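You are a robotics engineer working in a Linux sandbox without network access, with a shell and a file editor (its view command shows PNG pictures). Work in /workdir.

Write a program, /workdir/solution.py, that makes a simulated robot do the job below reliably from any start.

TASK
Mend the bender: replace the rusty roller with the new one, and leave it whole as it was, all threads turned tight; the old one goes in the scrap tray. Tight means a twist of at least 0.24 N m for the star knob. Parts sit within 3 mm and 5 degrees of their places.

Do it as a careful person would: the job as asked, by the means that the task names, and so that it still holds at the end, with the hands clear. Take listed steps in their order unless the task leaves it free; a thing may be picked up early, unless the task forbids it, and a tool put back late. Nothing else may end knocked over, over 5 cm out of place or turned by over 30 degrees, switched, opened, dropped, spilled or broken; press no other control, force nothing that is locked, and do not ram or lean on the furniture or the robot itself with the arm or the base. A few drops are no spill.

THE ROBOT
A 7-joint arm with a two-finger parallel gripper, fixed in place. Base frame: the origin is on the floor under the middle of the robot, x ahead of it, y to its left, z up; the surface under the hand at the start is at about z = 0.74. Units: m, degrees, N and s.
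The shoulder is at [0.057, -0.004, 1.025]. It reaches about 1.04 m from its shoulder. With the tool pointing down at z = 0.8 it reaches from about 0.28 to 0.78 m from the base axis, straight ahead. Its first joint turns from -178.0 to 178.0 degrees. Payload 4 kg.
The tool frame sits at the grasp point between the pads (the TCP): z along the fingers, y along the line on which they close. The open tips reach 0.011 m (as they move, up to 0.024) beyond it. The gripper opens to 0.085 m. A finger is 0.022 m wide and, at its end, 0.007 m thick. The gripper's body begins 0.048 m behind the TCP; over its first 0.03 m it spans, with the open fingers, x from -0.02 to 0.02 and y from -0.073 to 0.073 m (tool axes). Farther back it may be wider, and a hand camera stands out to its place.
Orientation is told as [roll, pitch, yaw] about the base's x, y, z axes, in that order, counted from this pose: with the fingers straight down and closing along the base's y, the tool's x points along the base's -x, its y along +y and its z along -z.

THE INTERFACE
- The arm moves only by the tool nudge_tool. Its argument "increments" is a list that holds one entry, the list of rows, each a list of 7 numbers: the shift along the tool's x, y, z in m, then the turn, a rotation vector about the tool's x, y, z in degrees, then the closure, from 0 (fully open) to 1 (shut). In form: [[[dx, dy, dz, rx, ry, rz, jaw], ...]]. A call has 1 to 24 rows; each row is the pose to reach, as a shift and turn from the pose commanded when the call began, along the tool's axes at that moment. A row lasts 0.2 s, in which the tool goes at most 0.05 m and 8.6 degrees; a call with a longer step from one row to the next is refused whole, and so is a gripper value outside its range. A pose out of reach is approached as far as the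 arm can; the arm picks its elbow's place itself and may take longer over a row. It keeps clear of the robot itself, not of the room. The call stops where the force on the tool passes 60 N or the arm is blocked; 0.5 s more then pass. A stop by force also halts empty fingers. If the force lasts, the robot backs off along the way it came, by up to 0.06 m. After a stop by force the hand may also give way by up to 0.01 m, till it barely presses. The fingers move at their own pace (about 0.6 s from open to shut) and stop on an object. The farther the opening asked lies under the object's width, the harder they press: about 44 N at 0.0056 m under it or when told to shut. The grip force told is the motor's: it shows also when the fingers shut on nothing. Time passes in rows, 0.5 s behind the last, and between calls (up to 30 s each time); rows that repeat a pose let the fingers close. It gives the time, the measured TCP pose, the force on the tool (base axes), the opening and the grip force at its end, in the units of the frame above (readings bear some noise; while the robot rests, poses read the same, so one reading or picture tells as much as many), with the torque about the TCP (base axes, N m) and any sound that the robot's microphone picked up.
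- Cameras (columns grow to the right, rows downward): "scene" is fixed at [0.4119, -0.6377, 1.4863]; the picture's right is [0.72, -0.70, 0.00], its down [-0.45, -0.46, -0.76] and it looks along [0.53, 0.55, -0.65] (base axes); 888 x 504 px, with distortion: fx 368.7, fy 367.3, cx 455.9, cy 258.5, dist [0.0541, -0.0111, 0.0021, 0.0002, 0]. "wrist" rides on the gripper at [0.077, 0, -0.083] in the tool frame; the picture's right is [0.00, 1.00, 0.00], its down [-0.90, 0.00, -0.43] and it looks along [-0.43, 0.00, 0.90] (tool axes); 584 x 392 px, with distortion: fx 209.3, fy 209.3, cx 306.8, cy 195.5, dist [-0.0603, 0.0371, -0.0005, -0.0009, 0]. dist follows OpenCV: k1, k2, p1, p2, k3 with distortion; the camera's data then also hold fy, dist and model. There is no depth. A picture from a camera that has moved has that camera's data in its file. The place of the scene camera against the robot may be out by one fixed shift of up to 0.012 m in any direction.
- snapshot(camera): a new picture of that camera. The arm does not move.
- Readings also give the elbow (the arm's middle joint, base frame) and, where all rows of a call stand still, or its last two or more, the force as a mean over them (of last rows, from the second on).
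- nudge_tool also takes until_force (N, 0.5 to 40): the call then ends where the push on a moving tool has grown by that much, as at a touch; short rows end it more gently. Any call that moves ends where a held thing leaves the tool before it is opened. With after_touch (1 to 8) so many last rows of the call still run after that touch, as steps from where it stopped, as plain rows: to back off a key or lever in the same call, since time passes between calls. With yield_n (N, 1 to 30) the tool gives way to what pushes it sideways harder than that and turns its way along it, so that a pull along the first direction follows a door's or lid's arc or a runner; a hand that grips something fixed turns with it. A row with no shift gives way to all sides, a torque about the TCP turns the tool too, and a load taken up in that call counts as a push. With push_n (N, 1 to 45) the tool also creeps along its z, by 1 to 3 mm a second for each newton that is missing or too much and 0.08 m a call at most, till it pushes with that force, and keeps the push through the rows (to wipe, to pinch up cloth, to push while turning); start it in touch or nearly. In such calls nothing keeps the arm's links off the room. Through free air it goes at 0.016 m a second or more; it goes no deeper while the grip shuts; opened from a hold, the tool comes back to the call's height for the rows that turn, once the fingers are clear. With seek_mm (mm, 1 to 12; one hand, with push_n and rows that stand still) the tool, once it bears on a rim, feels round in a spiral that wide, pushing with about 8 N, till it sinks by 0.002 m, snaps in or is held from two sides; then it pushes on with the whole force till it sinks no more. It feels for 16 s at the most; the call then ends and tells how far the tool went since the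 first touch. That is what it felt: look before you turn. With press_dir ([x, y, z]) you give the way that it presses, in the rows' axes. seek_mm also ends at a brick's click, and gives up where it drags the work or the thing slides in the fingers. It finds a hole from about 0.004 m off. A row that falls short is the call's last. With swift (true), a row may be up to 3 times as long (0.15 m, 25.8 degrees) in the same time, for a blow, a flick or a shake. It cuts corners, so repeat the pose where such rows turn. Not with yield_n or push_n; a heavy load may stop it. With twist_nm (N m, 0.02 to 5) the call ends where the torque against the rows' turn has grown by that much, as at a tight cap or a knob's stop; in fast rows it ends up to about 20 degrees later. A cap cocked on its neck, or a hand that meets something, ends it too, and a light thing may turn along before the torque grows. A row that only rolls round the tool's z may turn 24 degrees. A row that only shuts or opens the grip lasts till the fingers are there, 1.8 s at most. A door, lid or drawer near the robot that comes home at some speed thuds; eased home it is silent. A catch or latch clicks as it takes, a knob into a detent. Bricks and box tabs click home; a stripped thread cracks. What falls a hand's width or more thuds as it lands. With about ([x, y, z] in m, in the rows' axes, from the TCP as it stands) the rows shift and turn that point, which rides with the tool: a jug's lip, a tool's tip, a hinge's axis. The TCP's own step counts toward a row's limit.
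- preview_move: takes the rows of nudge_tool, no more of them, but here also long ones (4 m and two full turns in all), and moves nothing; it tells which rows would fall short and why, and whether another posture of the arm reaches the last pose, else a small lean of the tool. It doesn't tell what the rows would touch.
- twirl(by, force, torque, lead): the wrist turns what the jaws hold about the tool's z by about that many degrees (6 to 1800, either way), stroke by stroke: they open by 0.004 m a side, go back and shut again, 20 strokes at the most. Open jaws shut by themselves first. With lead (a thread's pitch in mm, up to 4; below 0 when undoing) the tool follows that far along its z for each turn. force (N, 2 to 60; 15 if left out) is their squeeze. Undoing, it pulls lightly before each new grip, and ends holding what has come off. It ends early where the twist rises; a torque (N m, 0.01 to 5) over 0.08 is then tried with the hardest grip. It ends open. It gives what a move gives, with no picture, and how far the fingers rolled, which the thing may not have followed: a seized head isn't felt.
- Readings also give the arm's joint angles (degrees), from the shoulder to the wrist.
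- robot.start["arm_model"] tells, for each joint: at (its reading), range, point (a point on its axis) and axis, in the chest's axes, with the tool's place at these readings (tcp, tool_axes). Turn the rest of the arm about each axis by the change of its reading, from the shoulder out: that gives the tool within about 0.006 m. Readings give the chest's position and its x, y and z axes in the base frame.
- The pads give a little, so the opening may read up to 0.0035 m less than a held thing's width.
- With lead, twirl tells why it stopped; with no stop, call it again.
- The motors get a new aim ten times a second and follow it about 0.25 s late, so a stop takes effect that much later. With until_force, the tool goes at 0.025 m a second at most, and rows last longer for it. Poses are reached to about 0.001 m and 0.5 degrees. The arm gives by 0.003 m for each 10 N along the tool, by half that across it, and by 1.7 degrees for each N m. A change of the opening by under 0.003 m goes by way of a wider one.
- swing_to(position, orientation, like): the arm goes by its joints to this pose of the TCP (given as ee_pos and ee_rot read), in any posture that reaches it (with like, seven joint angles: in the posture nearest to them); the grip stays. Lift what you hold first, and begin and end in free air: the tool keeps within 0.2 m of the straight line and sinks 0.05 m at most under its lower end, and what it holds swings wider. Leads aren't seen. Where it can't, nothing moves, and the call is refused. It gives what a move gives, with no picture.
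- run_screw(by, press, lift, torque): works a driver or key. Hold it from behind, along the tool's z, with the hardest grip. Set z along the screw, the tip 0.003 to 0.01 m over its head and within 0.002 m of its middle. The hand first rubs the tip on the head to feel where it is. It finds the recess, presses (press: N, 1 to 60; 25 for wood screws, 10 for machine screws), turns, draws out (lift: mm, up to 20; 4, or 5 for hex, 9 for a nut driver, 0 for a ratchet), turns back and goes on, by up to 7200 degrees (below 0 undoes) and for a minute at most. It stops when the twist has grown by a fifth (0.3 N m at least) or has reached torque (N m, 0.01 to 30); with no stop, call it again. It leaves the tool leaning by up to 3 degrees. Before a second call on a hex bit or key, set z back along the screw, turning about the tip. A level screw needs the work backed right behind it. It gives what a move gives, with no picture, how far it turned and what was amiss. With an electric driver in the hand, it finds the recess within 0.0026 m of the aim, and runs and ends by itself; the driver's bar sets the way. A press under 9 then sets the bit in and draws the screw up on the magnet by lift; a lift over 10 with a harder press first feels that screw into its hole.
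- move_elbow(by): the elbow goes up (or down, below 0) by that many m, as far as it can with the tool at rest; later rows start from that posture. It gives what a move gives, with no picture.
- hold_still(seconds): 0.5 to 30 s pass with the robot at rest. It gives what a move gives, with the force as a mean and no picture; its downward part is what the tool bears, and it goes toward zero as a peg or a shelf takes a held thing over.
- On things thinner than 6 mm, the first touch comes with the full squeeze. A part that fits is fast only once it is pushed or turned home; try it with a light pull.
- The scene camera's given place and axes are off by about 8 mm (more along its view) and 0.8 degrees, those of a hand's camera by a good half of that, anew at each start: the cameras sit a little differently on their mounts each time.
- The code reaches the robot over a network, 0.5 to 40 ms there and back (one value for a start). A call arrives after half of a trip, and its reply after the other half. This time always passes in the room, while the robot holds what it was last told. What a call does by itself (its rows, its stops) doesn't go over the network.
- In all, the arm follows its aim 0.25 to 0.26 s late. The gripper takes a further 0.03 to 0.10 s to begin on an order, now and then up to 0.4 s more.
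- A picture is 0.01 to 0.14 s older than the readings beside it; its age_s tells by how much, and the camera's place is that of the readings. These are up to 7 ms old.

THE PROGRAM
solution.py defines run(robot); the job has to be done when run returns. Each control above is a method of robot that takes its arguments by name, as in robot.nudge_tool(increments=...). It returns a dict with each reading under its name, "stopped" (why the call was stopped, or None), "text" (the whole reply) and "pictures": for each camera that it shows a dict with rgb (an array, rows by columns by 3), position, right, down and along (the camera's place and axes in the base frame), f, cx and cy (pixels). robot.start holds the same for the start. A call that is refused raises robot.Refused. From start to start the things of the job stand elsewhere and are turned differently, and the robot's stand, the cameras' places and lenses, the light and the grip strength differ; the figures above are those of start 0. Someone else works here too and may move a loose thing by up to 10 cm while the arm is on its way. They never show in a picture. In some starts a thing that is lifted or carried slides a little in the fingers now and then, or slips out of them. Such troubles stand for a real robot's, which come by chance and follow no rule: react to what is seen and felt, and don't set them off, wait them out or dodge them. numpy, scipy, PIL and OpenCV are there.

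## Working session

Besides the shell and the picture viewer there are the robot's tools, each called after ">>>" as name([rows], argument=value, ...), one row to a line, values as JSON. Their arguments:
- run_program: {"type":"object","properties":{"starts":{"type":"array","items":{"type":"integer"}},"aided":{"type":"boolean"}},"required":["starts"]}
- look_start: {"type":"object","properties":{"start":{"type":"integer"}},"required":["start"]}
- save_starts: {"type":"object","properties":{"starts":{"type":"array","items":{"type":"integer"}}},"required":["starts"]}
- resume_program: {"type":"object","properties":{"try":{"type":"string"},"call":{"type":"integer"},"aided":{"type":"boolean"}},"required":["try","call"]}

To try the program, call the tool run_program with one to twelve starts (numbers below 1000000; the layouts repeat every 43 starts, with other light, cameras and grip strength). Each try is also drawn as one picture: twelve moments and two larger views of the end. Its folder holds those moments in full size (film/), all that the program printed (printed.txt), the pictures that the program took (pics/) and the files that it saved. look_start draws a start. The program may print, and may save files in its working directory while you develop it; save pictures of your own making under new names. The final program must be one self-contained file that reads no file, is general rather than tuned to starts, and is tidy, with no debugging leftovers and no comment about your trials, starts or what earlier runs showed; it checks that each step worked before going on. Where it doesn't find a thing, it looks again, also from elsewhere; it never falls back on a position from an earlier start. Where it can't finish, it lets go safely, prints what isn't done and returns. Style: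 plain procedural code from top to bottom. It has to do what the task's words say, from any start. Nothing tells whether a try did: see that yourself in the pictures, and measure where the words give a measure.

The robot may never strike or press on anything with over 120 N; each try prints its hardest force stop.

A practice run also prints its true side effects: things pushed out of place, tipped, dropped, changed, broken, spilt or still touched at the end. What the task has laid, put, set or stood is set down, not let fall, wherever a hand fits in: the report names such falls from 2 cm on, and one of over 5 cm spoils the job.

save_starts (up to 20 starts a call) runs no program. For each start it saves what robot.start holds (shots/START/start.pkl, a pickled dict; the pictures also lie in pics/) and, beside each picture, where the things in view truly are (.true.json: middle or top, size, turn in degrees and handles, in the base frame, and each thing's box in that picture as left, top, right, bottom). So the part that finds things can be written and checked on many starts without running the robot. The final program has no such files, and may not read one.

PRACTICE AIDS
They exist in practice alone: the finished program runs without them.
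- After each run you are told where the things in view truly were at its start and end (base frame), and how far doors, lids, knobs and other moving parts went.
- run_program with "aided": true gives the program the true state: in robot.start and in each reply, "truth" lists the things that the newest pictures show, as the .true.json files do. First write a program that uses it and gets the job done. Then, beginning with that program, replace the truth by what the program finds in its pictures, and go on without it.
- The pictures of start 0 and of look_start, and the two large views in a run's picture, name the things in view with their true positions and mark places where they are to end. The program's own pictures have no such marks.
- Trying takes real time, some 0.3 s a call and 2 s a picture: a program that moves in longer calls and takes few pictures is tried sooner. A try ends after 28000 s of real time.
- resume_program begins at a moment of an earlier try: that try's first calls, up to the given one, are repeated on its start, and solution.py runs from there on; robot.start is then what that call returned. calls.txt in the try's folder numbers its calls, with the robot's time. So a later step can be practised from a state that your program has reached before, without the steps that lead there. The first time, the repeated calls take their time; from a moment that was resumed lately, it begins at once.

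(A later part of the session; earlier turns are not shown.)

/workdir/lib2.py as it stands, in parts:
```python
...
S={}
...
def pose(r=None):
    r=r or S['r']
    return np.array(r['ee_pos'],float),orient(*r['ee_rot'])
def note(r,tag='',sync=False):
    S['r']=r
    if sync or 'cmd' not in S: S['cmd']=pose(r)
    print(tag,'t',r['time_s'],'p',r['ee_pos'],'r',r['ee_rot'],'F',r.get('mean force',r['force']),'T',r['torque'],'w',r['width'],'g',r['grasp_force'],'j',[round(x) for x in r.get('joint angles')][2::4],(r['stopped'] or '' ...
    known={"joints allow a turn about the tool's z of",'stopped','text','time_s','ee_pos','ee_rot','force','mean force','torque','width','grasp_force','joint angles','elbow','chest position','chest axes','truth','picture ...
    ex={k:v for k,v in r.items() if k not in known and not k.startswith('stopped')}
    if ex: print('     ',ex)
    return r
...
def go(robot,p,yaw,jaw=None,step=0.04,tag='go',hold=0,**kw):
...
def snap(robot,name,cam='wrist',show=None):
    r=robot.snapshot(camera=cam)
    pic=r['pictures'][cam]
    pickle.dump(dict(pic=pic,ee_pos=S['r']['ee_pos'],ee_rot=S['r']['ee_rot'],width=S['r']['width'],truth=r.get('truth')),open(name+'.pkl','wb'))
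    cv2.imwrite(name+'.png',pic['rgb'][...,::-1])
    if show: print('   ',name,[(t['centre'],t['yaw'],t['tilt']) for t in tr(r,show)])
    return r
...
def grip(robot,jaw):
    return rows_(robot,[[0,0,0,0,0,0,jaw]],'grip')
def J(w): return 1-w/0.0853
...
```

```bash
cd /workdir && mkdir -p src && cat > src/a_head.py <<'EOF'
"""Mend the ring bender: swap its rusty roller for the new one and screw it together again."""
import cv2
import numpy as np
from scipy.optimize import least_squares
from scipy.spatial.transform import Rotation

# Sizes in m. The bender's own frame has its origin under the middle of the bridge bar,
# u towards the crank and v along the bar.
TABLE = 0.74
PLATE_U, PLATE_V, PLATE_TOP = (-0.05, 0.13), 0.12, TABLE + 0.012
POST_V = 0.058
BAR_TOP = TABLE + 0.075
STUD_TOP = TABLE + 0.093

UP = np.array([0.0, 0.0, 1.0])

state = {"lens": np.zeros(6)}


def turn(degrees):
    """Rotation about the vertical."""
    return Rotation.from_euler("z", degrees, degrees=True).as_matrix()


def place(points, frame):
    """Points given in a level frame (x, y, angle), in the base frame."""
    return np.asarray(points, float) @ turn(frame[2]).T + [frame[0], frame[1], 0.0]

EOF
cat > src/b_vis.py <<'EOF'

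# ---------------------------------------------------------------- pictures

def prepare(picture, on_wrist):
    """A picture with its colours scaled so that the bench top is white."""
    rgb = picture["rgb"].astype(np.float32) + 1.0
    pixels = cv2.blur(rgb, (5, 5))[::3, ::3].reshape(-1, 3)
    pixels = pixels[(pixels[:, 0] > 90) & (pixels[:, 0] < 252)]
    wood = np.array([200.0, 170.0, 138.0])
    for band in (0.09, 0.05, 0.03):
        alike = np.abs(pixels[:, 1:] / pixels[:, :1] - wood[1:] / wood[0]).max(1) < band
        if alike.sum() > 200:
            wood = np.median(pixels[alike], 0)
    left, _, right = np.linalg.svd(np.array([picture[k] for k in ("right", "down", "along")]).T)
    return {"image": rgb / wood.astype(np.float32), "axes": left @ right, "on_wrist": on_wrist,
            "position": np.array(picture["position"], float), "dist": picture["dist"],
            "focal": np.array([picture["f"], picture["fy"]]),
            "middle": np.array([picture["cx"], picture["cy"]])}


def camera(view, lens=None):
    """Place and axes of the view's camera, corrected for how the wrist camera sits."""
    if not view["on_wrist"]:
        return view["position"], view["axes"]
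    lens = state["lens"] if lens is None else lens
    return (view["position"] + view["axes"] @ lens[:3],
            view["axes"] @ Rotation.from_rotvec(lens[3:]).as_matrix())


def project(view, points, lens=None):
    """Pixels of points of the base frame; far outside the picture for points out of view."""
    position, axes = camera(view, lens)
    local = (points - position) @ axes
    x, y = np.moveaxis(local[..., :2] / np.maximum(local[..., 2:], 1e-3), -1, 0)
    k1, k2, p1, p2, k3 = view["dist"]
    r2 = x * x + y * y
    scale = 1 + r2 * (k1 + r2 * (k2 + r2 * k3))
    pixels = np.stack([x * scale + 2 * p1 * x * y + p2 * (r2 + 2 * x * x),
                       y * scale + 2 * p2 * x * y + p1 * (r2 + 2 * y * y)], -1)
    pixels = pixels * view["focal"] + view["middle"]
    pixels[r2 > 3.2] = -1000.0
    return pixels


def sample(image, pixels):
    """The image at a two-dimensional array of pixels; zero outside."""
    pixels = pixels.astype(np.float32)
    return cv2.remap(image, pixels[..., 0], pixels[..., 1], cv2.INTER_LINEAR)


def level_grid(centre, half, step):
    """A square grid of (x, y); rows run along y and columns along x."""
    ticks = np.arange(-round(half / step), round(half / step) + 1) * step
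    return np.stack(np.meshgrid(centre[0] + ticks, centre[1] + ticks), -1)


def from_above(view, grid, height):
    """What the view shows of a level grid at this height."""
    points = np.dstack([grid, np.full(grid.shape[:2], height)])
    return sample(view["image"], project(view, points))


def ramp(value, low, high):
    """0 at low, 1 at high."""
    return np.clip((value - low) / (high - low), 0.0, 1.0)


def colours(image):
    """How well each pixel matches the colours of the job, from 0 to 1."""
    red, green, blue = np.moveaxis(image, -1, 0)
    cool = (blue - red) / (blue + red + 0.03)
    leafy = (green - red) / (green + red + 0.03)
    light = (red + green + blue) / 3
    return {"teal": ramp(cool, 0.24, 0.30) * ramp(leafy, 0.15, 0.20),
            "yellow": ramp(cool, -0.12, -0.22) * ramp(leafy, -0.16, -0.10) * ramp(light, 0.15, 0.25),
            "rust": ramp(cool, -0.08, -0.16) * ramp(leafy, -0.09, -0.14)}


def box_kernel(step, angle, u_range, v_half, rim):
    """Filter that gives the mean inside a turned rectangle less the mean in a rim around it."""
    reach = np.hypot(max(np.abs(u_range)), v_half) + 2 * rim
    u, v = np.moveaxis(level_grid((0, 0), reach, step) @ turn(angle)[:2, :2], -1, 0)
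    outside = np.maximum(np.maximum(u_range[0] - u, u - u_range[1]), np.abs(v) - v_half)
    inner = ramp(outside, step / 2, -step / 2)
    outer = ramp(outside, -step / 2, step / 2) * (outside < rim)
    return (inner / inner.sum() - outer / outer.sum()).astype(np.float32)


def spot_bender(view, centre=(0.0, 0.0), half=0.95, step=0.006):
    """Score and rough frame of the best match for a teal plate under a yellow bar."""
    grid = level_grid(centre, half, step)
    teal = colours(from_above(view, grid, PLATE_TOP))["teal"]
    yellow = colours(from_above(view, grid, BAR_TOP))["yellow"]
    yellow = cv2.dilate(yellow, np.ones((3, 3)))
    best = (0.0, None)
    for angle in range(-180, 180, 5):
        plate = cv2.filter2D(teal, -1, box_kernel(step, angle, PLATE_U, PLATE_V, 0.03))
        bar = cv2.filter2D(yellow, -1, box_kernel(step, angle, (-0.02, 0.02), 0.05, 0.03))
        score = np.maximum(plate, 0) * np.sqrt(np.maximum(bar, 0))
        at = np.unravel_index(score.argmax(), score.shape)
        if score[at] > best[0]:
            best = (float(score[at]), np.array([*grid[at], angle]))
    return best

EOF
cat > dv.py <<'EOF'
import pickle,json,glob,time,sys
import numpy as np
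np.set_printoptions(precision=4,suppress=True,linewidth=220)
def src(*names):
    g={}
    exec(compile(''.join(open(f).read() for f in sorted(glob.glob('/workdir/src/[a-y]_*.py')) if not names or f.split('/')[-1][0] in names),'src','exec'),g)
    return g
def load(f): return pickle.load(open(f,'rb'))
def tr(truth,name): return [t for t in truth if t['name']==name]
def bframe(truth):
    b=tr(truth,'bridge bar')[0]; return np.array([*b['centre'][:2],b['yaw']+90])
EOF
cat > t_spot.py <<'EOF'
from dv import *
globals().update(src('a','b'))
for s in range(43):
    st=load(f'shots/{s}/start.pkl')
    th=json.load(open(f'shots/{s}/pics/000_scene.true.json'))['things']+json.load(open(f'shots/{s}/pics/000_wrist.true.json'))['things']
    try: f=bframe(th)
    except: f=np.zeros(3)
    out=[]
    for cam in ['scene','wrist']:
        t=time.time(); sc,fr=spot_bender(prepare(st['pictures'][cam],cam=='wrist'))
        out.append(f'{sc:.2f} {np.round((fr-f)*[1000,1000,1]) if fr is not None else None}')
    print(s,' | '.join(out),round(time.time()-t,1))
EOF
python3 t_spot.py
```

```text
0 0.42 [-4.  5.  0.] | 0.12 [-16.  11.  -5.] 1.6
1 0.13 [-14. -13.   0.] | 0.30 [  4. -13.   0.] 1.7
2 0.35 [-8. 11.  0.] | 0.34 [-14.   5.   0.] 1.7
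3 0.38 [-2.  3.  0.] | 0.16 [ 4. 57. 75.] 1.6
4 0.35 [10. 15.  0.] | 0.31 [-14.   3.   0.] 1.6
5 0.41 [-2.  7.  0.] | 0.28 [ -8. -41.   0.] 1.7
6 0.38 [-2. -1.  0.] | 0.36 [-8.  5.  0.] 1.7
7 0.37 [-10.  -3.   0.] | 0.35 [-10.   3.   0.] 1.6
8 0.34 [-10.   3.   0.] | 0.28 [-4. 15.  0.] 1.5
9 0.38 [ -2. -17.   0.] | 0.20 [-20. -71.  55.] 1.6
10 0.37 [-26.  -1.   0.] | 0.14 [  -8.   41. -180.] 1.5
11 0.39 [  4. -11.   0.] | 0.33 [-8.  1.  0.] 1.7
12 0.40 [10.  3.  0.] | 0.35 [-14. -15.   0.] 1.4
13 0.37 [-16.  -3.   0.] | 0.16 [ -4. -63. -65.] 1.5
14 0.29 [-8.  3.  0.] | 0.37 [-8.  3.  0.] 1.5
15 0.33 [ 10. -11.   0.] | 0.29 [-2.  1.  0.] 1.6
16 0.36 [-2. -5.  0.] | 0.33 [-2.  1.  0.] 1.8
17 0.38 [-4.  9.  0.] | 0.33 [-10.  -9.   0.] 1.3
18 0.40 [ 2. 15.  0.] | 0.32 [-10.  -3.   0.] 1.4
19 0.36 [26. -9.  0.] | 0.30 [2. 3. 0.] 1.5
20 0.37 [16. 21.  0.] | 0.24 [-14.   3.   0.] 1.7
21 0.44 [-2. 13.  0.] | 0.33 [-14.   1.   0.] 1.6
22 0.38 [-20.  -1.   0.] | 0.34 [-14.  -1.   0.] 1.7
23 0.37 [-8.  1.  0.] | 0.26 [-8.  1.  0.] 1.8
24 0.38 [22. 13.  0.] | 0.39 [-2.  1.  0.] 1.7
25 0.37 [ 10. -19.   0.] | 0.29 [-2. 11.  0.] 1.3
26 0.39 [ 10. -15.   0.] | 0.20 [-14.  -3.   0.] 1.7
27 0.40 [-2. -5.  0.] | 0.37 [-8.  7.  0.] 1.4
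28 0.36 [-22.   3.   0.] | 0.33 [-10.   3.   0.] 1.7
29 0.40 [-2. -5.  0.] | 0.35 [-8.  1.  0.] 1.8
30 0.37 [26. 21.  0.] | 0.35 [ 2. -3.  0.] 1.6
31 0.35 [-22.   3.   0.] | 0.31 [-4. -3.  0.] 1.4
32 0.30 [ 10. -25.   0.] | 0.34 [-8. -1.  0.] 1.4
33 0.40 [-2. 37.  0.] | 0.17 [-2. 43. 40.] 1.4
34 0.37 [4. 9. 0.] | 0.31 [-8. -9.  0.] 1.4
35 0.39 [-2.  3.  0.] | 0.33 [-8.  9.  0.] 1.8
36 0.39 [14. -3.  0.] | 0.34 [-4. -9.  0.] 1.6
37 0.31 [-16.   3.   0.] | 0.23 [-10. -33.   0.] 1.8
38 0.37 [ 20. -17.   0.] | 0.34 [-10.   1.   0.] 1.7
39 0.37 [2. 7. 0.] | 0.25 [-10. -29.  -5.] 1.6
40 0.53 [16.  0.  0.] | 0.34 [-8.  6.  0.] 1.7
41 0.39 [22.  1.  0.] | 0.31 [-2. 13.  0.] 1.6
42 0.41 [ 2. -1.  0.] | 0.17 [ -4.  71. -60.] 1.7
```

```bash
cd /workdir && cat > src/c_fit.py <<'EOF'

def segment(start, end, count):
    """Points and directions along a straight edge; the face lies to the left of it."""
    start, end = np.array(start, float), np.array(end, float)
    points = np.linspace(start, end, count)
    return np.hstack([points, np.tile((end - start) / np.linalg.norm(end - start), (count, 1))])


def rectangle(u_range, v_half, height, count):
    """Outline of a level rectangle, short of its corners."""
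    (near, far), gap = u_range, 0.004
    return np.vstack([segment((far, gap - v_half, height), (far, v_half - gap, height), count[1]),
                      segment((far - gap, v_half, height), (near + gap, v_half, height), count[0]),
                      segment((near, v_half - gap, height), (near, gap - v_half, height), count[1]),
                      segment((near + gap, -v_half, height), (far - gap, -v_half, height), count[0])])


def find_edges(view, pixels, normals, reach, tone):
    """How far along each normal the colour changes most, and how much (in the sense of tone)."""
    steps = np.arange(-reach - 1.5, reach + 1.6, 0.5)
    sideways = normals[:, None, ::-1] * [1, -1]
    line = pixels[:, None] + steps[:, None] * normals[:, None]
    profile = sum(sample(view["image"], line + k * sideways) for k in (-1, 0, 1)) / 3
    change = profile[:, :-4] - profile[:, 4:]
    strength = np.linalg.norm(change, axis=2) if tone is None else change @ tone
    rows, best = np.arange(len(pixels)), strength[:, 1:-1].argmax(1) + 1
    before, peak, after = (strength[rows, best + k] for k in (-1, 0, 1))
    offset = steps[best + 2] + 0.25 * (after - before) / np.maximum(2 * peak - before - after, 1e-6)
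    height, width = view["image"].shape[:2]
    inside = (line.min(1) > 1).all(1) & (line.max(1) < [width - 2, height - 2]).all(1)
    return offset, peak * (inside & (peak >= before) & (peak >= after))


def fit_outline(views, outline, start, spread, reaches, tone=None, weak=0.08):
    """Adjust the numbers x till outline(x) lies on edges in the views.

    outline(x) gives points with their directions, and the camera correction to use.
    Returns x and the share of the outline that found its edge.
    """
    start, spread = np.array(start, float), np.array(spread, float)

    def pixels_of(scaled, ahead=0.0):
        points, lens = outline(start + scaled * spread)
        return np.vstack([project(v, points[:, :3] + ahead * points[:, 3:], lens) for v in views])

    scaled, share = np.zeros(len(start)), 0.0
    for reach in reaches:
        pixels = pixels_of(scaled)
        normals = (pixels_of(scaled, 0.0005) - pixels)[:, ::-1] * [-1, 1]
        normals /= np.maximum(np.linalg.norm(normals, axis=1, keepdims=True), 1e-9)
        parts = zip(views, np.split(pixels, len(views)), np.split(normals, len(views)))
        offset, strength = np.hstack([find_edges(v, p, n, reach, tone) for v, p, n in parts])
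        used = strength > weak
        if used.sum() < 8:
            return start, 0.0

        def misfit(trial):
            moved = ((pixels_of(trial) - pixels) * normals).sum(1)
            return np.r_[(moved - offset)[used], 0.3 * trial]

        result = least_squares(misfit, scaled, loss="cauchy", f_scale=0.15 * reach, max_nfev=12)
        scaled = result.x
        share = (np.abs(result.fun[:used.sum()]) < 0.8).sum() / len(used)
    return start + scaled * spread, share


def posed(outline, frame, lift=0.0):
    """An outline carried into a level frame (x, y, angle)."""
    return np.hstack([place(outline[:, :3], frame) + lift * UP, outline[:, 3:] @ turn(frame[2]).T])

EOF
cat > t_cal.py <<'EOF'
from dv import *
globals().update(src('a','b','c'))
names=sys.argv[1].split(',')
free=len(sys.argv)>2
for s in [0,3,7,12,20,40,45,48,51,57,66,75]:
    ds=[load(f'runs/014_start{s}/{n}.pkl') for n in names]
    f=bframe(ds[0]['truth']); views=[prepare(d['pic'],True) for d in ds]
    t=time.time()
    sc,fr=spot_bender(views[0],f[:2],0.25,0.004)
    def outline(x):
        return posed(rectangle((PLATE_U[0]-x[9],PLATE_U[1]+x[9]),PLATE_V+x[10],PLATE_TOP,(20,26)),x[:3]),x[3:9]
    k=0.003 if free else 1e-7
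    x,share=fit_outline(views,outline,[*fr,0,0,0,0,0,0,0,0],[.005,.005,2,.003,.003,.003,.008,.008,.008,k,k],(10,6,3,2),np.array([-1,0,1.]),0.06)
    e=x[:3]-f; e[:2]=turn(-f[2])[:2,:2]@e[:2]
    print(s,f'{sc:.2f}',np.round(e*[1e3,1e3,1],2),np.round(x[3:6]*1e3,2),np.round(np.degrees(x[6:9]),2),np.round(x[9:]*1e3,2),f'{share:.2f}',round(time.time()-t,1))
EOF
python3 t_cal.py c1,c0,c2,c3,c4,c5,c6 free; python3 t_cal.py c1,c2,c4,c5
```

```text
0 0.47 [-1.34 -0.58  0.14] [ 0.12  1.35 -2.67] [-0.15 -0.13  0.02] [-3.76 -5.91] 0.76 1.3
3 0.47 [-3.48  1.11  0.05] [ 3.67 -0.03 -0.36] [ 0.08  0.33 -0.2 ] [-3.94 -5.99] 0.76 1.5
7 0.51 [-3.44 -1.1  -0.05] [-1.43  1.21  3.78] [-0.43 -0.29 -0.17] [-4.11 -6.14] 0.76 1.4
12 0.50 [-4.35 -0.7   0.1 ] [3.28 0.27 9.16] [-0.39  0.47 -0.56] [-3.86 -5.96] 0.74 1.3
20 0.45 [-1.44  0.16  0.08] [-0.08  5.04 -8.17] [-0.03  0.11 -0.37] [-3.59 -5.75] 0.77 1.4
40 0.49 [-3.59 -1.36  0.18] [-1.75  3.46  1.39] [-0.21  0.1   0.2 ] [-3.99 -5.98] 0.74 1.5
45 0.49 [-3.41 -3.04  0.17] [-4.01 -2.75  3.71] [ 0.06  0.15 -0.03] [-3.69 -5.79] 0.75 1.4
48 0.50 [-1.09  0.82  0.04] [ 1.43 -3.1   8.99] [0.07 0.4  0.37] [-3.79 -5.94] 0.76 1.4
51 0.51 [-1.32 -1.36  0.16] [0.82 0.67 6.65] [-0.28 -0.02 -0.61] [-3.74 -5.89] 0.76 1.3
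57 0.46 [-2.4  -1.95  0.  ] [ 2.06  0.12 -4.37] [-0.21  0.1  -0.21] [-3.96 -6.04] 0.75 1.0
66 0.47 [-2.34 -1.81  0.04] [-2.47  2.56  0.49] [-0.16  0.31 -0.01] [-3.65 -5.84] 0.76 1.1
75 0.48 [-1.56 -1.12  0.16] [ 4.3  -2.22 -0.93] [-0.08 -0.19  0.09] [-3.67 -5.78] 0.76 1.1
0 0.47 [-1.29 -1.33  1.23] [ -8.48   3.21 -18.03] [-0.55  1.4  -0.31] [ 0. -0.] 0.70 1.3
3 0.47 [-3.44 -0.31  1.78] [ -5.36   5.17 -15.45] [ 0.14  2.18 -1.19] [ 0. -0.] 0.73 1.2
7 0.51 [-3.38 -2.79  1.41] [-11.69   2.05 -12.61] [-1.18  1.63 -0.7 ] [ 0. -0.] 0.66 1.3
12 0.50 [-4.26 -1.91  1.7 ] [-4.15  6.34 -5.27] [-0.19  2.07 -1.49] [ 0. -0.] 0.71 1.0
20 0.45 [-1.43 -0.74  1.14] [ -8.79   9.24 -22.85] [-0.08  1.64 -0.66] [ 0. -0.] 0.75 1.0
40 0.49 [-3.48 -2.66  1.96] [-10.69   7.05 -13.97] [-0.45  1.91 -0.84] [ 0. -0.] 0.73 1.1
45 0.49 [-3.43 -4.08  1.54] [-14.2    0.25 -10.38] [-0.13  2.   -0.54] [ 0. -0.] 0.69 1.0
48 0.50 [-0.94 -0.07  1.27] [-5.79 -0.18 -5.93] [-0.17  1.81 -0.21] [ 0. -0.] 0.71 1.0
51 0.51 [-1.25 -1.86  0.74] [-7.36  2.89 -8.05] [-0.64  1.35 -0.51] [ 0. -0.] 0.71 1.1
57 0.46 [-2.39 -3.27  1.65] [ -6.98   4.94 -19.95] [-0.21  1.88 -1.07] [ 0. -0.] 0.72 1.2
66 0.47 [-2.13 -2.63  1.21] [-10.69   7.27 -13.91] [-0.16  1.8  -0.44] [ 0. -0.] 0.71 1.4
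75 0.48 [-1.47 -2.1   1.27] [ -4.99   2.1  -15.3 ] [-0.06  1.51 -0.22] [ 0. -0.] 0.72 1.3
```

```bash
cd /workdir && sed -i 's/PLATE_U, PLATE_V, PLATE_TOP = .*/PLATE_U, PLATE_V, PLATE_TOP = (-0.0486, 0.1236), 0.1141, TABLE + 0.012/' src/a_head.py && cat >> src/c_fit.py <<'EOF'

def circle(radius, height, count=48, centre=(0.0, 0.0)):
    """Outline of a level disc."""
    a = np.linspace(0, 2 * np.pi, count, endpoint=False)
    return np.stack([centre[0] + radius * np.cos(a), centre[1] + radius * np.sin(a),
                     np.full(count, height), -np.sin(a), np.cos(a), 0 * a], 1)

EOF
cat > t_cal2.py <<'EOF'
from dv import *
globals().update(src('a','b','c'))
names=sys.argv[1].split(',')
for s in [0,3,7,12,20,40,45,48,51,57,66,75]:
    ds=[load(f'runs/014_start{s}/{n}.pkl') for n in names]
    f=bframe(ds[0]['truth']); views=[prepare(d['pic'],True) for d in ds]
    state['lens']=np.zeros(6)
    sc,fr=spot_bender(views[0],f[:2],0.25,0.004)
    def outline(x):
        return posed(rectangle(PLATE_U,PLATE_V,PLATE_TOP,(20,26)),x[:3]),x[3:9]
    x,share=fit_outline(views,outline,[*fr,0,0,0,0,0,0],[.005,.005,2,.003,.003,.003,.008,.008,.008],(10,6,3,2),np.array([-1,0,1.]),0.06)
    state['lens']=x[3:]
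    R=turn(-f[2])[:2,:2]
    e=x[:3]-f; e[:2]=R@e[:2]
    def bar(y): return posed(rectangle((-0.015,0.015),0.082,BAR_TOP,(6,30)),y),None
    y,sh=fit_outline(views,bar,x[:3],[.003,.003,2],(4,3,2),np.array([1,0,-1.]),0.06)
    eb=y-f; eb[:2]=R@eb[:2]
    d=load(f'runs/014_start{s}/new1.pkl'); new=[t for t in tr(d['truth'],'roller') if t['centre'][2]<0.765][0]['centre']
    def rol(y): return posed(circle(y[2],0.772),[y[0],y[1],0]),None
    z,sh2=fit_outline([prepare(d['pic'],True)],rol,[*new[:2],0.026],[.003,.003,0.001],(5,3,2),None,0.06)
    print(s,np.round(e*[1e3,1e3,1],2),f'{share:.2f}','bar',np.round(eb*[1e3,1e3,1],2),f'{sh:.2f}','roller',np.round(R@(z[:2]-new[:2])*1e3,2),round(z[2]*1e3,1),f'{sh2:.2f}')
EOF
python3 t_cal2.py c1,c0,c2,c3,c4,c5,c6
```

```text
0 [ 1.16 -0.52  0.14] 0.76 bar [ 1.64 -0.26  0.13] 0.49 roller [0.33 0.41] 25.4 0.88
3 [-0.97  1.12  0.04] 0.75 bar [-0.53  1.48 -0.09] 0.48 roller [-0.76  1.35] 25.0 0.94
7 [-0.93 -1.11 -0.05] 0.76 bar [-0.49 -0.65 -0.02] 0.48 roller [0. 0.] 26.0 0.00
12 [-1.84 -0.69  0.1 ] 0.75 bar [-1.48 -0.44  0.06] 0.43 roller [-1.42  0.27] 25.0 1.00
20 [1.02 0.2  0.09] 0.77 bar [1.38 0.37 0.04] 0.49 roller [2.21 0.69] 25.4 0.85
40 [-1.08 -1.34  0.18] 0.74 bar [-0.86 -0.86  0.12] 0.39 roller [-1.58 -1.12] 25.0 1.00
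45 [-0.94 -3.02  0.17] 0.75 bar [-0.58 -2.57 -0.01] 0.48 roller [-0.77 -1.76] 25.0 0.85
48 [1.4  0.84 0.04] 0.75 bar [1.77 1.1  0.08] 0.44 roller [1.09 1.04] 25.3 0.75
51 [ 1.17 -1.35  0.17] 0.77 bar [ 1.67 -1.    0.23] 0.49 roller [ 0.99 -0.31] 25.6 0.94
57 [ 0.14 -1.94 -0.  ] 0.75 bar [ 0.56 -1.46 -0.03] 0.45 roller [ 0.12 -1.36] 25.1 0.88
66 [ 0.13 -1.79  0.07] 0.75 bar [ 0.51 -1.53 -0.2 ] 0.47 roller [-0.17 -0.76] 25.1 0.77
75 [ 0.92 -1.11  0.18] 0.76 bar [ 1.23 -0.88 -0.05] 0.49 roller [ 0.62 -1.2 ] 25.5 0.88
```

```bash
cd /workdir && sed -e "s/^    print(tag,/    log(tag,/; s/if ex: print(/if ex: log(/" lib2.py > lib3.py && cat >> lib3.py <<'EOF'
def log(*a):
    with open('log.txt','a') as f: print(*a,file=f)
EOF
cat lib3.py > solution.py && cat >> solution.py <<'EOF'
def run(robot):
    note(robot.start); S['jaw']=0
    new=[t for t in tr(robot.start,'roller') if t['centre'][2]<0.765][0]
    c=np.array(new['centre'])*[1,1,0]
    go(robot,c+[0,0,0.98],-180,hold=3)
    for y in (-180,-90,-270):
        go(robot,c+[0,0,0.86],y,jaw=J(0.07),hold=3)
        go(robot,c+[0,0,0.77],y,step=0.02,hold=3)
        grip(robot,1)
        go(robot,c+[0,0,0.79],y,step=0.01,hold=5)
        r=snap(robot,f'held{-y}')
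        t=min(tr(r,'roller'),key=lambda t:np.hypot(*(np.array(t['centre'])-c)[:2]))
        Q=pose()[1]
        print(y,'tcp',S['r']['ee_pos'],'true',t['centre'],'true-tcp mm',np.round((t['centre']-pose()[0])*1e3,1))
        go(robot,c+[0,0,0.76],y,step=0.004,until_force=3)
        grip(robot,J(0.07))
        go(robot,c+[0,0,0.86],y,step=0.02)
EOF
```

```text
(no output)
```

>>> run_program(starts=[12,20,45,48], aided=true)

```text
start 12: the program ran to its end; ended at 51 s after 27 calls; force stops 0; side effects: none; picture: runs/015_start12/film.png
truly, at the start (base frame, m): roller middle [0.638, -0.017, 0.776], turned -90.0 degrees; brass collar middle [0.638, -0.017, 0.799], turned -90.0 degrees; roller middle [0.461, -0.064, 0.756], turned 57.0 degrees; brass collar middle [0.638, -0.133, 0.799], turned -90.0 degrees; bridge bar middle [0.638, -0.075, 0.811], turned -90.0 degrees; star knob middle [0.638, -0.017, 0.827], turned -90.0 degrees; star knob middle [0.638, -0.133, 0.827], turned -90.0 degrees; rusty roller middle [0.638, -0.133, 0.776], turned -90.0 degrees; scrap tray top [0.648, -0.405, 0.744], turned -90.0 degrees
truly, at the end (base frame, m): roller middle [0.638, -0.017, 0.776], turned -90.0 degrees; brass collar middle [0.638, -0.017, 0.799], turned -90.0 degrees; roller middle [0.536, -0.074, 0.756], turned 49.0 degrees; brass collar middle [0.638, -0.133, 0.799], turned -90.0 degrees; bridge bar middle [0.638, -0.075, 0.811], turned -90.0 degrees; star knob middle [0.638, -0.017, 0.827], turned -90.0 degrees; star knob middle [0.638, -0.133, 0.827], turned -90.0 degrees; rusty roller middle [0.638, -0.133, 0.776], turned -90.0 degrees; scrap tray top [0.648, -0.405, 0.744], turned -90.0 degrees; bender crank middle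 [0.719, -0.046, 0.823], turned to 0.0 degrees (shut 0.0, open 360.0); scrap tray middle [0.648, -0.405, 0.757], turned -90.0 degrees
truly, parts that move: bender crank turns from 0 (shut) to 360 (open) degrees: 0 at the start, 0 to 0 on the way, 0 at the end
-180 tcp [0.4613, -0.0642, 0.7904] true [0.535, -0.074, 0.756] true-tcp mm [ 73.7  -9.8 -34.4]
-90 tcp [0.462, -0.0642, 0.7892] true [0.536, -0.074, 0.756] true-tcp mm [ 74.   -9.8 -33.2]
-270 tcp [0.4611, -0.0648, 0.7894] true [0.536, -0.074, 0.756] true-tcp mm [ 74.9  -9.2 -33.4]

start 20: the program ran to its end; ended at 50 s after 27 calls; force stops 0; side effects: none; picture: runs/015_start20/film.png
truly, at the start (base frame, m): roller middle [0.638, 0.133, 0.776], turned -90.0 degrees; brass collar middle [0.638, 0.133, 0.799], turned -90.0 degrees; roller middle [0.469, 0.136, 0.756], turned -41.0 degrees; brass collar middle [0.638, 0.017, 0.799], turned -90.0 degrees; bridge bar middle [0.638, 0.075, 0.811], turned -90.0 degrees; star knob middle [0.638, 0.133, 0.827], turned -90.0 degrees; star knob middle [0.638, 0.017, 0.827], turned -90.0 degrees; rusty roller middle [0.638, 0.017, 0.776], turned -90.0 degrees; scrap tray top [0.648, -0.255, 0.744], turned -90.0 degrees; bender crank middle [0.719, 0.104, 0.823], turned to 0.0 degrees (shut 0.0, open 360.0); scrap tray middle [0.648, -0.255, 0.757], turned -90.0 degrees
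truly, at the end (base frame, m): roller middle [0.638, 0.133, 0.776], turned -90.0 degrees; brass collar middle [0.638, 0.133, 0.799], turned -90.0 degrees; roller middle [0.469, 0.137, 0.756], turned -41.0 degrees; brass collar middle [0.638, 0.017, 0.799], turned -90.0 degrees; bridge bar middle [0.638, 0.075, 0.811], turned -90.0 degrees; star knob middle [0.638, 0.133, 0.827], turned -90.0 degrees; star knob middle [0.638, 0.017, 0.827], turned -90.0 degrees; rusty roller middle [0.638, 0.017, 0.776], turned -90.0 degrees; scrap tray top [0.648, -0.255, 0.744], turned -90.0 degrees; bender crank middle [0.719, 0.104, 0.823], turned to 0.0 degrees (shut 0.0, open 360.0); scrap tray middle [0.648, -0.255, 0.757], turned -90.0 degrees
truly, parts that move: bender crank turns from 0 (shut) to 360 (open) degrees: 0 at the start, 0 to 0 on the way, 0 at the end
-180 tcp [0.4686, 0.1356, 0.7896] true [0.469, 0.136, 0.775] true-tcp mm [  0.4   0.4 -14.6]
-90 tcp [0.469, 0.1359, 0.7902] true [0.469, 0.136, 0.775] true-tcp mm [  0.    0.1 -15.2]
-270 tcp [0.4689, 0.1356, 0.7896] true [0.469, 0.137, 0.776] true-tcp mm [  0.1   1.4 -13.6]

start 45: the program ran to its end; ended at 52 s after 29 calls; force stops 0; side effects: none; picture: runs/015_start45/film.png
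truly, at the start (base frame, m): roller middle [0.638, 0.083, 0.776], turned -90.0 degrees; brass collar middle [0.638, 0.083, 0.799], turned -90.0 degrees; roller middle [0.57, 0.226, 0.756], turned -134.0 degrees; brass collar middle [0.638, -0.033, 0.799], turned -90.0 degrees; bridge bar middle [0.638, 0.025, 0.811], turned -90.0 degrees; star knob middle [0.638, 0.083, 0.827], turned -90.0 degrees; star knob middle [0.638, -0.033, 0.827], turned -90.0 degrees; rusty roller middle [0.638, -0.033, 0.776], turned -90.0 degrees; scrap tray top [0.648, -0.305, 0.744], turned -90.0 degrees; scrap tray middle [0.648, -0.305, 0.757], turned -90.0 degrees
truly, at the end (base frame, m): roller middle [0.638, 0.083, 0.776], turned -90.0 degrees; brass collar middle [0.638, 0.083, 0.799], turned -90.0 degrees; roller middle [0.569, 0.226, 0.756], turned -134.0 degrees; bridge bar middle [0.638, 0.025, 0.811], turned -90.0 degrees; star knob middle [0.638, 0.083, 0.827], turned -90.0 degrees; star knob middle [0.638, -0.033, 0.827], turned -90.0 degrees; rusty roller middle [0.638, -0.033, 0.776], turned -90.0 degrees; scrap tray top [0.648, -0.305, 0.744], turned -90.0 degrees; bender crank middle [0.719, 0.054, 0.823], turned to 0.0 degrees (shut 0.0, open 360.0)
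truly, parts that move: bender crank turns from 0 (shut) to 360 (open) degrees: 0 at the start, 0 to 0 on the way, 0 at the end
-180 tcp [0.5695, 0.226, 0.792] true [0.57, 0.226, 0.777] true-tcp mm [  0.5   0.  -15. ]
-90 tcp [0.5708, 0.2266, 0.7909] true [0.571, 0.227, 0.778] true-tcp mm [  0.2   0.4 -12.9]
-270 tcp [0.5695, 0.2261, 0.7906] true [0.569, 0.226, 0.776] true-tcp mm [ -0.5  -0.1 -14.6]

start 48: the program ran to its end; ended at 52 s after 29 calls; force stops 0; side effects: none; picture: runs/015_start48/film.png
truly, at the start (base frame, m): roller middle [0.638, 0.183, 0.776], turned -90.0 degrees; brass collar middle [0.638, 0.183, 0.799], turned -90.0 degrees; roller middle [0.501, 0.351, 0.756], turned 23.0 degrees; brass collar middle [0.638, 0.067, 0.799], turned -90.0 degrees; bridge bar middle [0.638, 0.125, 0.811], turned -90.0 degrees; star knob middle [0.638, 0.183, 0.827], turned -90.0 degrees; star knob middle [0.638, 0.067, 0.827], turned -90.0 degrees; rusty roller middle [0.638, 0.067, 0.776], turned -90.0 degrees; scrap tray top [0.648, -0.205, 0.744], turned -90.0 degrees; scrap tray middle [0.648, -0.205, 0.757], turned -90.0 degrees
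truly, at the end (base frame, m): roller middle [0.638, 0.183, 0.776], turned -90.0 degrees; brass collar middle [0.638, 0.183, 0.799], turned -90.0 degrees; roller middle [0.501, 0.35, 0.756], turned 23.0 degrees; brass collar middle [0.638, 0.067, 0.799], turned -90.0 degrees; bridge bar middle [0.638, 0.125, 0.811], turned -90.0 degrees; star knob middle [0.638, 0.183, 0.827], turned -90.0 degrees; star knob middle [0.638, 0.067, 0.827], turned -90.0 degrees; rusty roller middle [0.638, 0.067, 0.776], turned -90.0 degrees; scrap tray top [0.648, -0.205, 0.744], turned -90.0 degrees; bender crank middle [0.719, 0.154, 0.823], turned to 0.0 degrees (shut 0.0, open 360.0)
truly, parts that move: bender crank turns from 0 (shut) to 360 (open) degrees: 0 at the start, 0 to 0 on the way, 0 at the end
-180 tcp [0.5007, 0.3515, 0.7899] true [0.502, 0.351, 0.776] true-tcp mm [  1.3  -0.5 -13.9]
-90 tcp [0.501, 0.3505, 0.7901] true [0.501, 0.35, 0.776] true-tcp mm [  0.   -0.5 -14.1]
-270 tcp [0.5004, 0.3505, 0.7903] true [0.5, 0.349, 0.777] true-tcp mm [ -0.4  -1.5 -13.3]
```

```bash
cd /workdir && cat > t_cam.py <<'EOF'
from dv import *
from scipy.spatial.transform import Rotation as Rot
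R0=np.diag([-1.,1.,-1.])
for s in [3,45,48]:
  for n in ['c0','c1','c2','c3','c4','c5','c6','tray']:
    d=load(f'runs/014_start{s}/{n}.pkl'); p=d['pic']
    Q=Rot.from_euler('xyz',d['ee_rot'],degrees=True).as_matrix()@R0
    A=np.array([p['right'],p['down'],p['along']]).T
    print(s,n,np.round(Q.T@(np.array(p['position'])-d['ee_pos'])*1e3,1),np.round((Q.T@A).T.ravel(),3),{k:v for k,v in p.items() if k not in('rgb','position','right','down','along')} if n=='c0' else '')
EOF
python3 t_cam.py
```

```text
3 c0 [ 75.7   0.1 -83.8] [-0.001  1.    -0.002 -0.902 -0.002 -0.431 -0.431  0.001  0.902] {'f': 209.3, 'cx': 306.8, 'cy': 195.5, 'fy': 209.3, 'dist': array([-0.0603,  0.0371, -0.0005, -0.0009,  0.    ]), 'model': 'radial', 'age_s': 0.024}
3 c1 [ 75.4   0.2 -83.4] [-0.001  1.    -0.001 -0.902 -0.002 -0.431 -0.431  0.001  0.902] 
3 c2 [ 76.4  -1.5 -83.7] [-0.001  1.    -0.    -0.902 -0.001 -0.431 -0.431 -0.001  0.902] 
3 c3 [ 76.6  -1.4 -83.7] [-0.001  1.    -0.    -0.902 -0.001 -0.432 -0.432 -0.001  0.902] 
3 c4 [ 78.1  -0.3 -83.6] [-0.001  1.     0.001 -0.903 -0.001 -0.43  -0.43  -0.001  0.903] 
3 c5 [ 78.   -0.4 -83.8] [-0.001  1.     0.001 -0.903 -0.001 -0.43  -0.43  -0.001  0.903] 
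3 c6 [ 78.3  -0.4 -83.8] [-0.001  1.     0.001 -0.903 -0.001 -0.43  -0.43  -0.001  0.903] 
3 tray [ 78.    0.1 -83.6] [-0.001  1.     0.001 -0.903 -0.001 -0.43  -0.43  -0.001  0.903] 
45 c0 [ 78.5   0.2 -83.8] [ 0.001  1.    -0.001 -0.904  0.001 -0.428 -0.428  0.002  0.904] {'f': 209.3, 'cx': 306.8, 'cy': 195.5, 'fy': 209.3, 'dist': array([-0.0603,  0.0371, -0.0005, -0.0009,  0.    ]), 'model': 'radial', 'age_s': 0.018}
45 c1 [ 78.6   0.4 -84. ] [ 0.     1.    -0.001 -0.904 -0.    -0.428 -0.428  0.001  0.904] 
45 c2 [ 76.6   1.4 -83.9] [-0.     1.    -0.003 -0.902 -0.002 -0.431 -0.431  0.003  0.902] 
45 c3 [ 76.5   1.3 -83.9] [ 0.002  1.    -0.003 -0.902  0.    -0.432 -0.432  0.003  0.902] 
45 c4 [ 75.1  -0.6 -83.7] [ 0.001  1.     0.001 -0.902  0.001 -0.433 -0.433 -0.     0.902] 
45 c5 [ 75.3  -0.4 -83.8] [-0.     1.     0.002 -0.901  0.    -0.433 -0.433 -0.001  0.901] 
45 c6 [ 74.7  -0.5 -83.9] [ 0.001  1.     0.002 -0.901  0.002 -0.434 -0.434 -0.001  0.901] 
45 tray [ 74.9  -0.5 -83.9] [ 0.002  1.     0.002 -0.901  0.002 -0.433 -0.434 -0.001  0.901] 
48 c0 [ 75.8  -1.4 -83.8] [ 0.001  1.     0.001 -0.903  0.002 -0.429 -0.429 -0.001  0.903] {'f': 209.3, 'cx': 306.8, 'cy': 195.5, 'fy': 209.3, 'dist': array([-0.0603,  0.0371, -0.0005, -0.0009,  0.    ]), 'model': 'radial', 'age_s': 0.099}
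48 c1 [ 76.1  -1.3 -83.5] [ 0.001  1.     0.002 -0.903  0.002 -0.43  -0.43  -0.001  0.903] 
48 c2 [ 78.2  -0.8 -83.8] [ 0.     1.    -0.001 -0.903 -0.    -0.429 -0.429  0.001  0.903] 
48 c3 [ 78.4  -1.1 -83.9] [ 0.     1.    -0.001 -0.903 -0.    -0.429 -0.429  0.001  0.903] 
48 c4 [ 78.3   1.  -83.7] [ 0.     1.    -0.002 -0.902 -0.    -0.431 -0.431  0.002  0.902] 
48 c5 [ 77.9   1.1 -83.6] [-0.     1.    -0.002 -0.902 -0.001 -0.431 -0.431  0.001  0.902] 
48 c6 [ 78.1   1.2 -83.6] [-0.     1.    -0.002 -0.902 -0.001 -0.431 -0.431  0.001  0.902] 
48 tray [ 77.9   1.2 -83.8] [ 0.     1.    -0.001 -0.902 -0.    -0.431 -0.431  0.001  0.902] 
```

```bash
cd /workdir && python3 - <<'EOF'
s=open('src/b_vis.py').read()
a=s.index('def prepare'); b=s.index('def project')
s=s[:a]+'''def prepare(picture, tool=None):
    """A picture with its colours scaled so that the bench top is white.

    For a wrist picture, tool is the place and the axes of the tool that carried the camera.
    """
    rgb = picture["rgb"].astype(np.float32) + 1.0
    pixels = cv2.blur(rgb, (5, 5))[::3, ::3].reshape(-1, 3)
    pixels = pixels[(pixels[:, 0] > 90) & (pixels[:, 0] < 252)]
    wood = np.array([200.0, 170.0, 138.0])
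    for band in (0.09, 0.05, 0.03):
        alike = np.abs(pixels[:, 1:] / pixels[:, :1] - wood[1:] / wood[0]).max(1) < band
        if alike.sum() > 200:
            wood = np.median(pixels[alike], 0)
    return {"image": rgb / wood.astype(np.float32), "picture": picture, "tool": tool}


def camera(view, lens=None):
    """Place and axes of the view's camera; lens corrects how the wrist camera sits."""
    picture = view["picture"]
    if view["tool"] is None:
        return picture["position"], np.array([picture[k] for k in ("right", "down", "along")]).T
    lens = state["lens"] if lens is None else lens
    position, axes = view["tool"]
    return (position + axes @ (CAMERA_PLACE + CAMERA_AXES @ lens[:3]),
            axes @ CAMERA_AXES @ Rotation.from_rotvec(lens[3:]).as_matrix())


'''+s[b:]
s=s.replace('''    k1, k2, p1, p2, k3 = view["dist"]
''','''    picture = view["picture"]
    k1, k2, p1, p2, k3 = picture["dist"]
''').replace('''pixels * view["focal"] + view["middle"]''','''pixels * [picture["f"], picture["fy"]] + [picture["cx"], picture["cy"]]''')
open('src/b_vis.py','w').write(s)
s=open('src/a_head.py').read()
s=s.replace('UP = np','''CAMERA_PLACE = np.array([0.077, 0.0, -0.083])
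CAMERA_AXES = np.array([[0.0, -0.9026, -0.4305], [1.0, 0.0, 0.0], [0.0, -0.4305, 0.9026]])
TOOL_DOWN = np.diag([-1.0, 1.0, -1.0])
UP = np''')
open('src/a_head.py','w').write(s)
s=open('dv.py').read()
s+='''
from scipy.spatial.transform import Rotation as Rot
def toolof(d): return np.array(d['ee_pos'],float),Rot.from_euler('xyz',d['ee_rot'],degrees=True).as_matrix()@np.diag([-1.,1,-1])
'''
open('dv.py','w').write(s)
EOF
sed -i "s/prepare(d\['pic'\],True)/prepare(d['pic'],toolof(d))/g" t_cal.py t_cal2.py; python3 t_cal2.py c1,c0,c2,c3,c4,c5,c6; python3 t_cal2.py c1,c2,c4,c5; ls runs/015_start12/pics; head -5 runs/015_start12/calls.txt
```

```text
0 [-0.17 -0.16  0.16] 0.76 bar [ 0.16  0.07 -0.25] 0.51 roller [-0.56  0.75] 25.2 0.83
3 [-0.3  -0.43 -0.  ] 0.76 bar [ 0.04 -0.05 -0.1 ] 0.48 roller [ 0.11 -0.54] 24.9 0.94
7 [-0.2  -0.28  0.13] 0.77 bar [ 0.18 -0.    0.19] 0.47 roller [0. 0.] 26.0 0.00
12 [-0.22 -0.38  0.09] 0.73 bar [ 0.24 -0.23  0.07] 0.43 roller [-0.1   0.57] 25.0 1.00
20 [-0.32 -0.2  -0.04] 0.77 bar [-0.03 -0.04 -0.07] 0.46 roller [0.69 0.32] 25.3 0.88
40 [ 0.02 -0.1   0.03] 0.74 bar [ 0.34  0.25 -0.05] 0.41 roller [-0.17  0.13] 25.0 1.00
45 [-0.18 -0.25  0.11] 0.75 bar [ 0.13 -0.02 -0.02] 0.47 roller [-0.11  0.58] 25.0 0.85
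48 [-0.33  0.01  0.08] 0.75 bar [0.09 0.13 0.07] 0.45 roller [-0.51  0.12] 25.3 0.77
51 [-0.25 -0.54  0.11] 0.77 bar [ 0.12 -0.26  0.08] 0.49 roller [-0.48  0.54] 25.6 0.94
57 [-0.3  -0.19  0.06] 0.74 bar [0.08 0.44 0.  ] 0.45 roller [-0.16  0.26] 25.1 0.88
66 [-0.38 -0.3   0.03] 0.76 bar [ 0.01 -0.1  -0.05] 0.46 roller [-0.44  0.29] 25.1 0.79
75 [-0.05 -0.36  0.07] 0.76 bar [ 0.4  -0.1   0.03] 0.49 roller [-0.29 -0.34] 25.5 0.88
0 [-0.06 -0.19  0.18] 0.81 bar [ 0.18  0.4  -0.41] 0.50 roller [-0.37  1.  ] 25.2 0.75
3 [-0.29 -0.52  0.12] 0.81 bar [-0.05 -0.01 -0.19] 0.48 roller [ 0.09 -0.49] 24.9 0.94
7 [-0.08 -0.17  0.1 ] 0.79 bar [ 0.14  0.21 -0.21] 0.47 roller [0. 0.] 26.0 0.00
12 [-0.17 -0.28 -0.05] 0.79 bar [ 0.17  0.1  -0.47] 0.43 roller [0.09 0.94] 25.0 1.00
20 [-0.24  0.03 -0.37] 0.82 bar [ 0.16  0.19 -0.8 ] 0.49 roller [1.19 0.49] 25.3 0.88
40 [ 0.01 -0.39  0.46] 0.80 bar [ 0.31 -0.12 -0.13] 0.45 roller [0.36 0.35] 25.0 1.00
45 [-0.11 -0.3   0.13] 0.81 bar [ 0.02 -0.01 -0.14] 0.49 roller [-0.05  0.83] 25.0 0.85
48 [-0.27  0.15 -0.17] 0.80 bar [ 0.02  0.22 -0.56] 0.47 roller [-0.24  0.27] 25.3 0.75
51 [-0.17 -0.46 -0.  ] 0.80 bar [ 0.15 -0.27 -0.15] 0.49 roller [-0.37  0.8 ] 25.6 0.94
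57 [-0.3  -0.33  0.11] 0.80 bar [0.09 0.22 0.02] 0.44 roller [-0.11  0.45] 25.0 0.88
66 [-0.3  -0.13 -0.27] 0.82 bar [ 0.23  0.27 -0.85] 0.45 roller [-0.13  0.72] 25.0 0.75
75 [-0.03 -0.33 -0.03] 0.81 bar [ 0.26 -0.08 -0.45] 0.50 roller [-0.16 -0.35] 25.5 0.88
000_scene.json
000_scene.png
000_wrist.json
000_wrist.png
009_wrist.json
009_wrist.png
020_wrist.json
020_wrist.png
032_wrist.json
032_wrist.png
1 4.6 s nudge_tool
2 6.3 s nudge_tool
3 8.1 s nudge_tool
4 10.2 s nudge_tool
5 11.6 s nudge_tool
```

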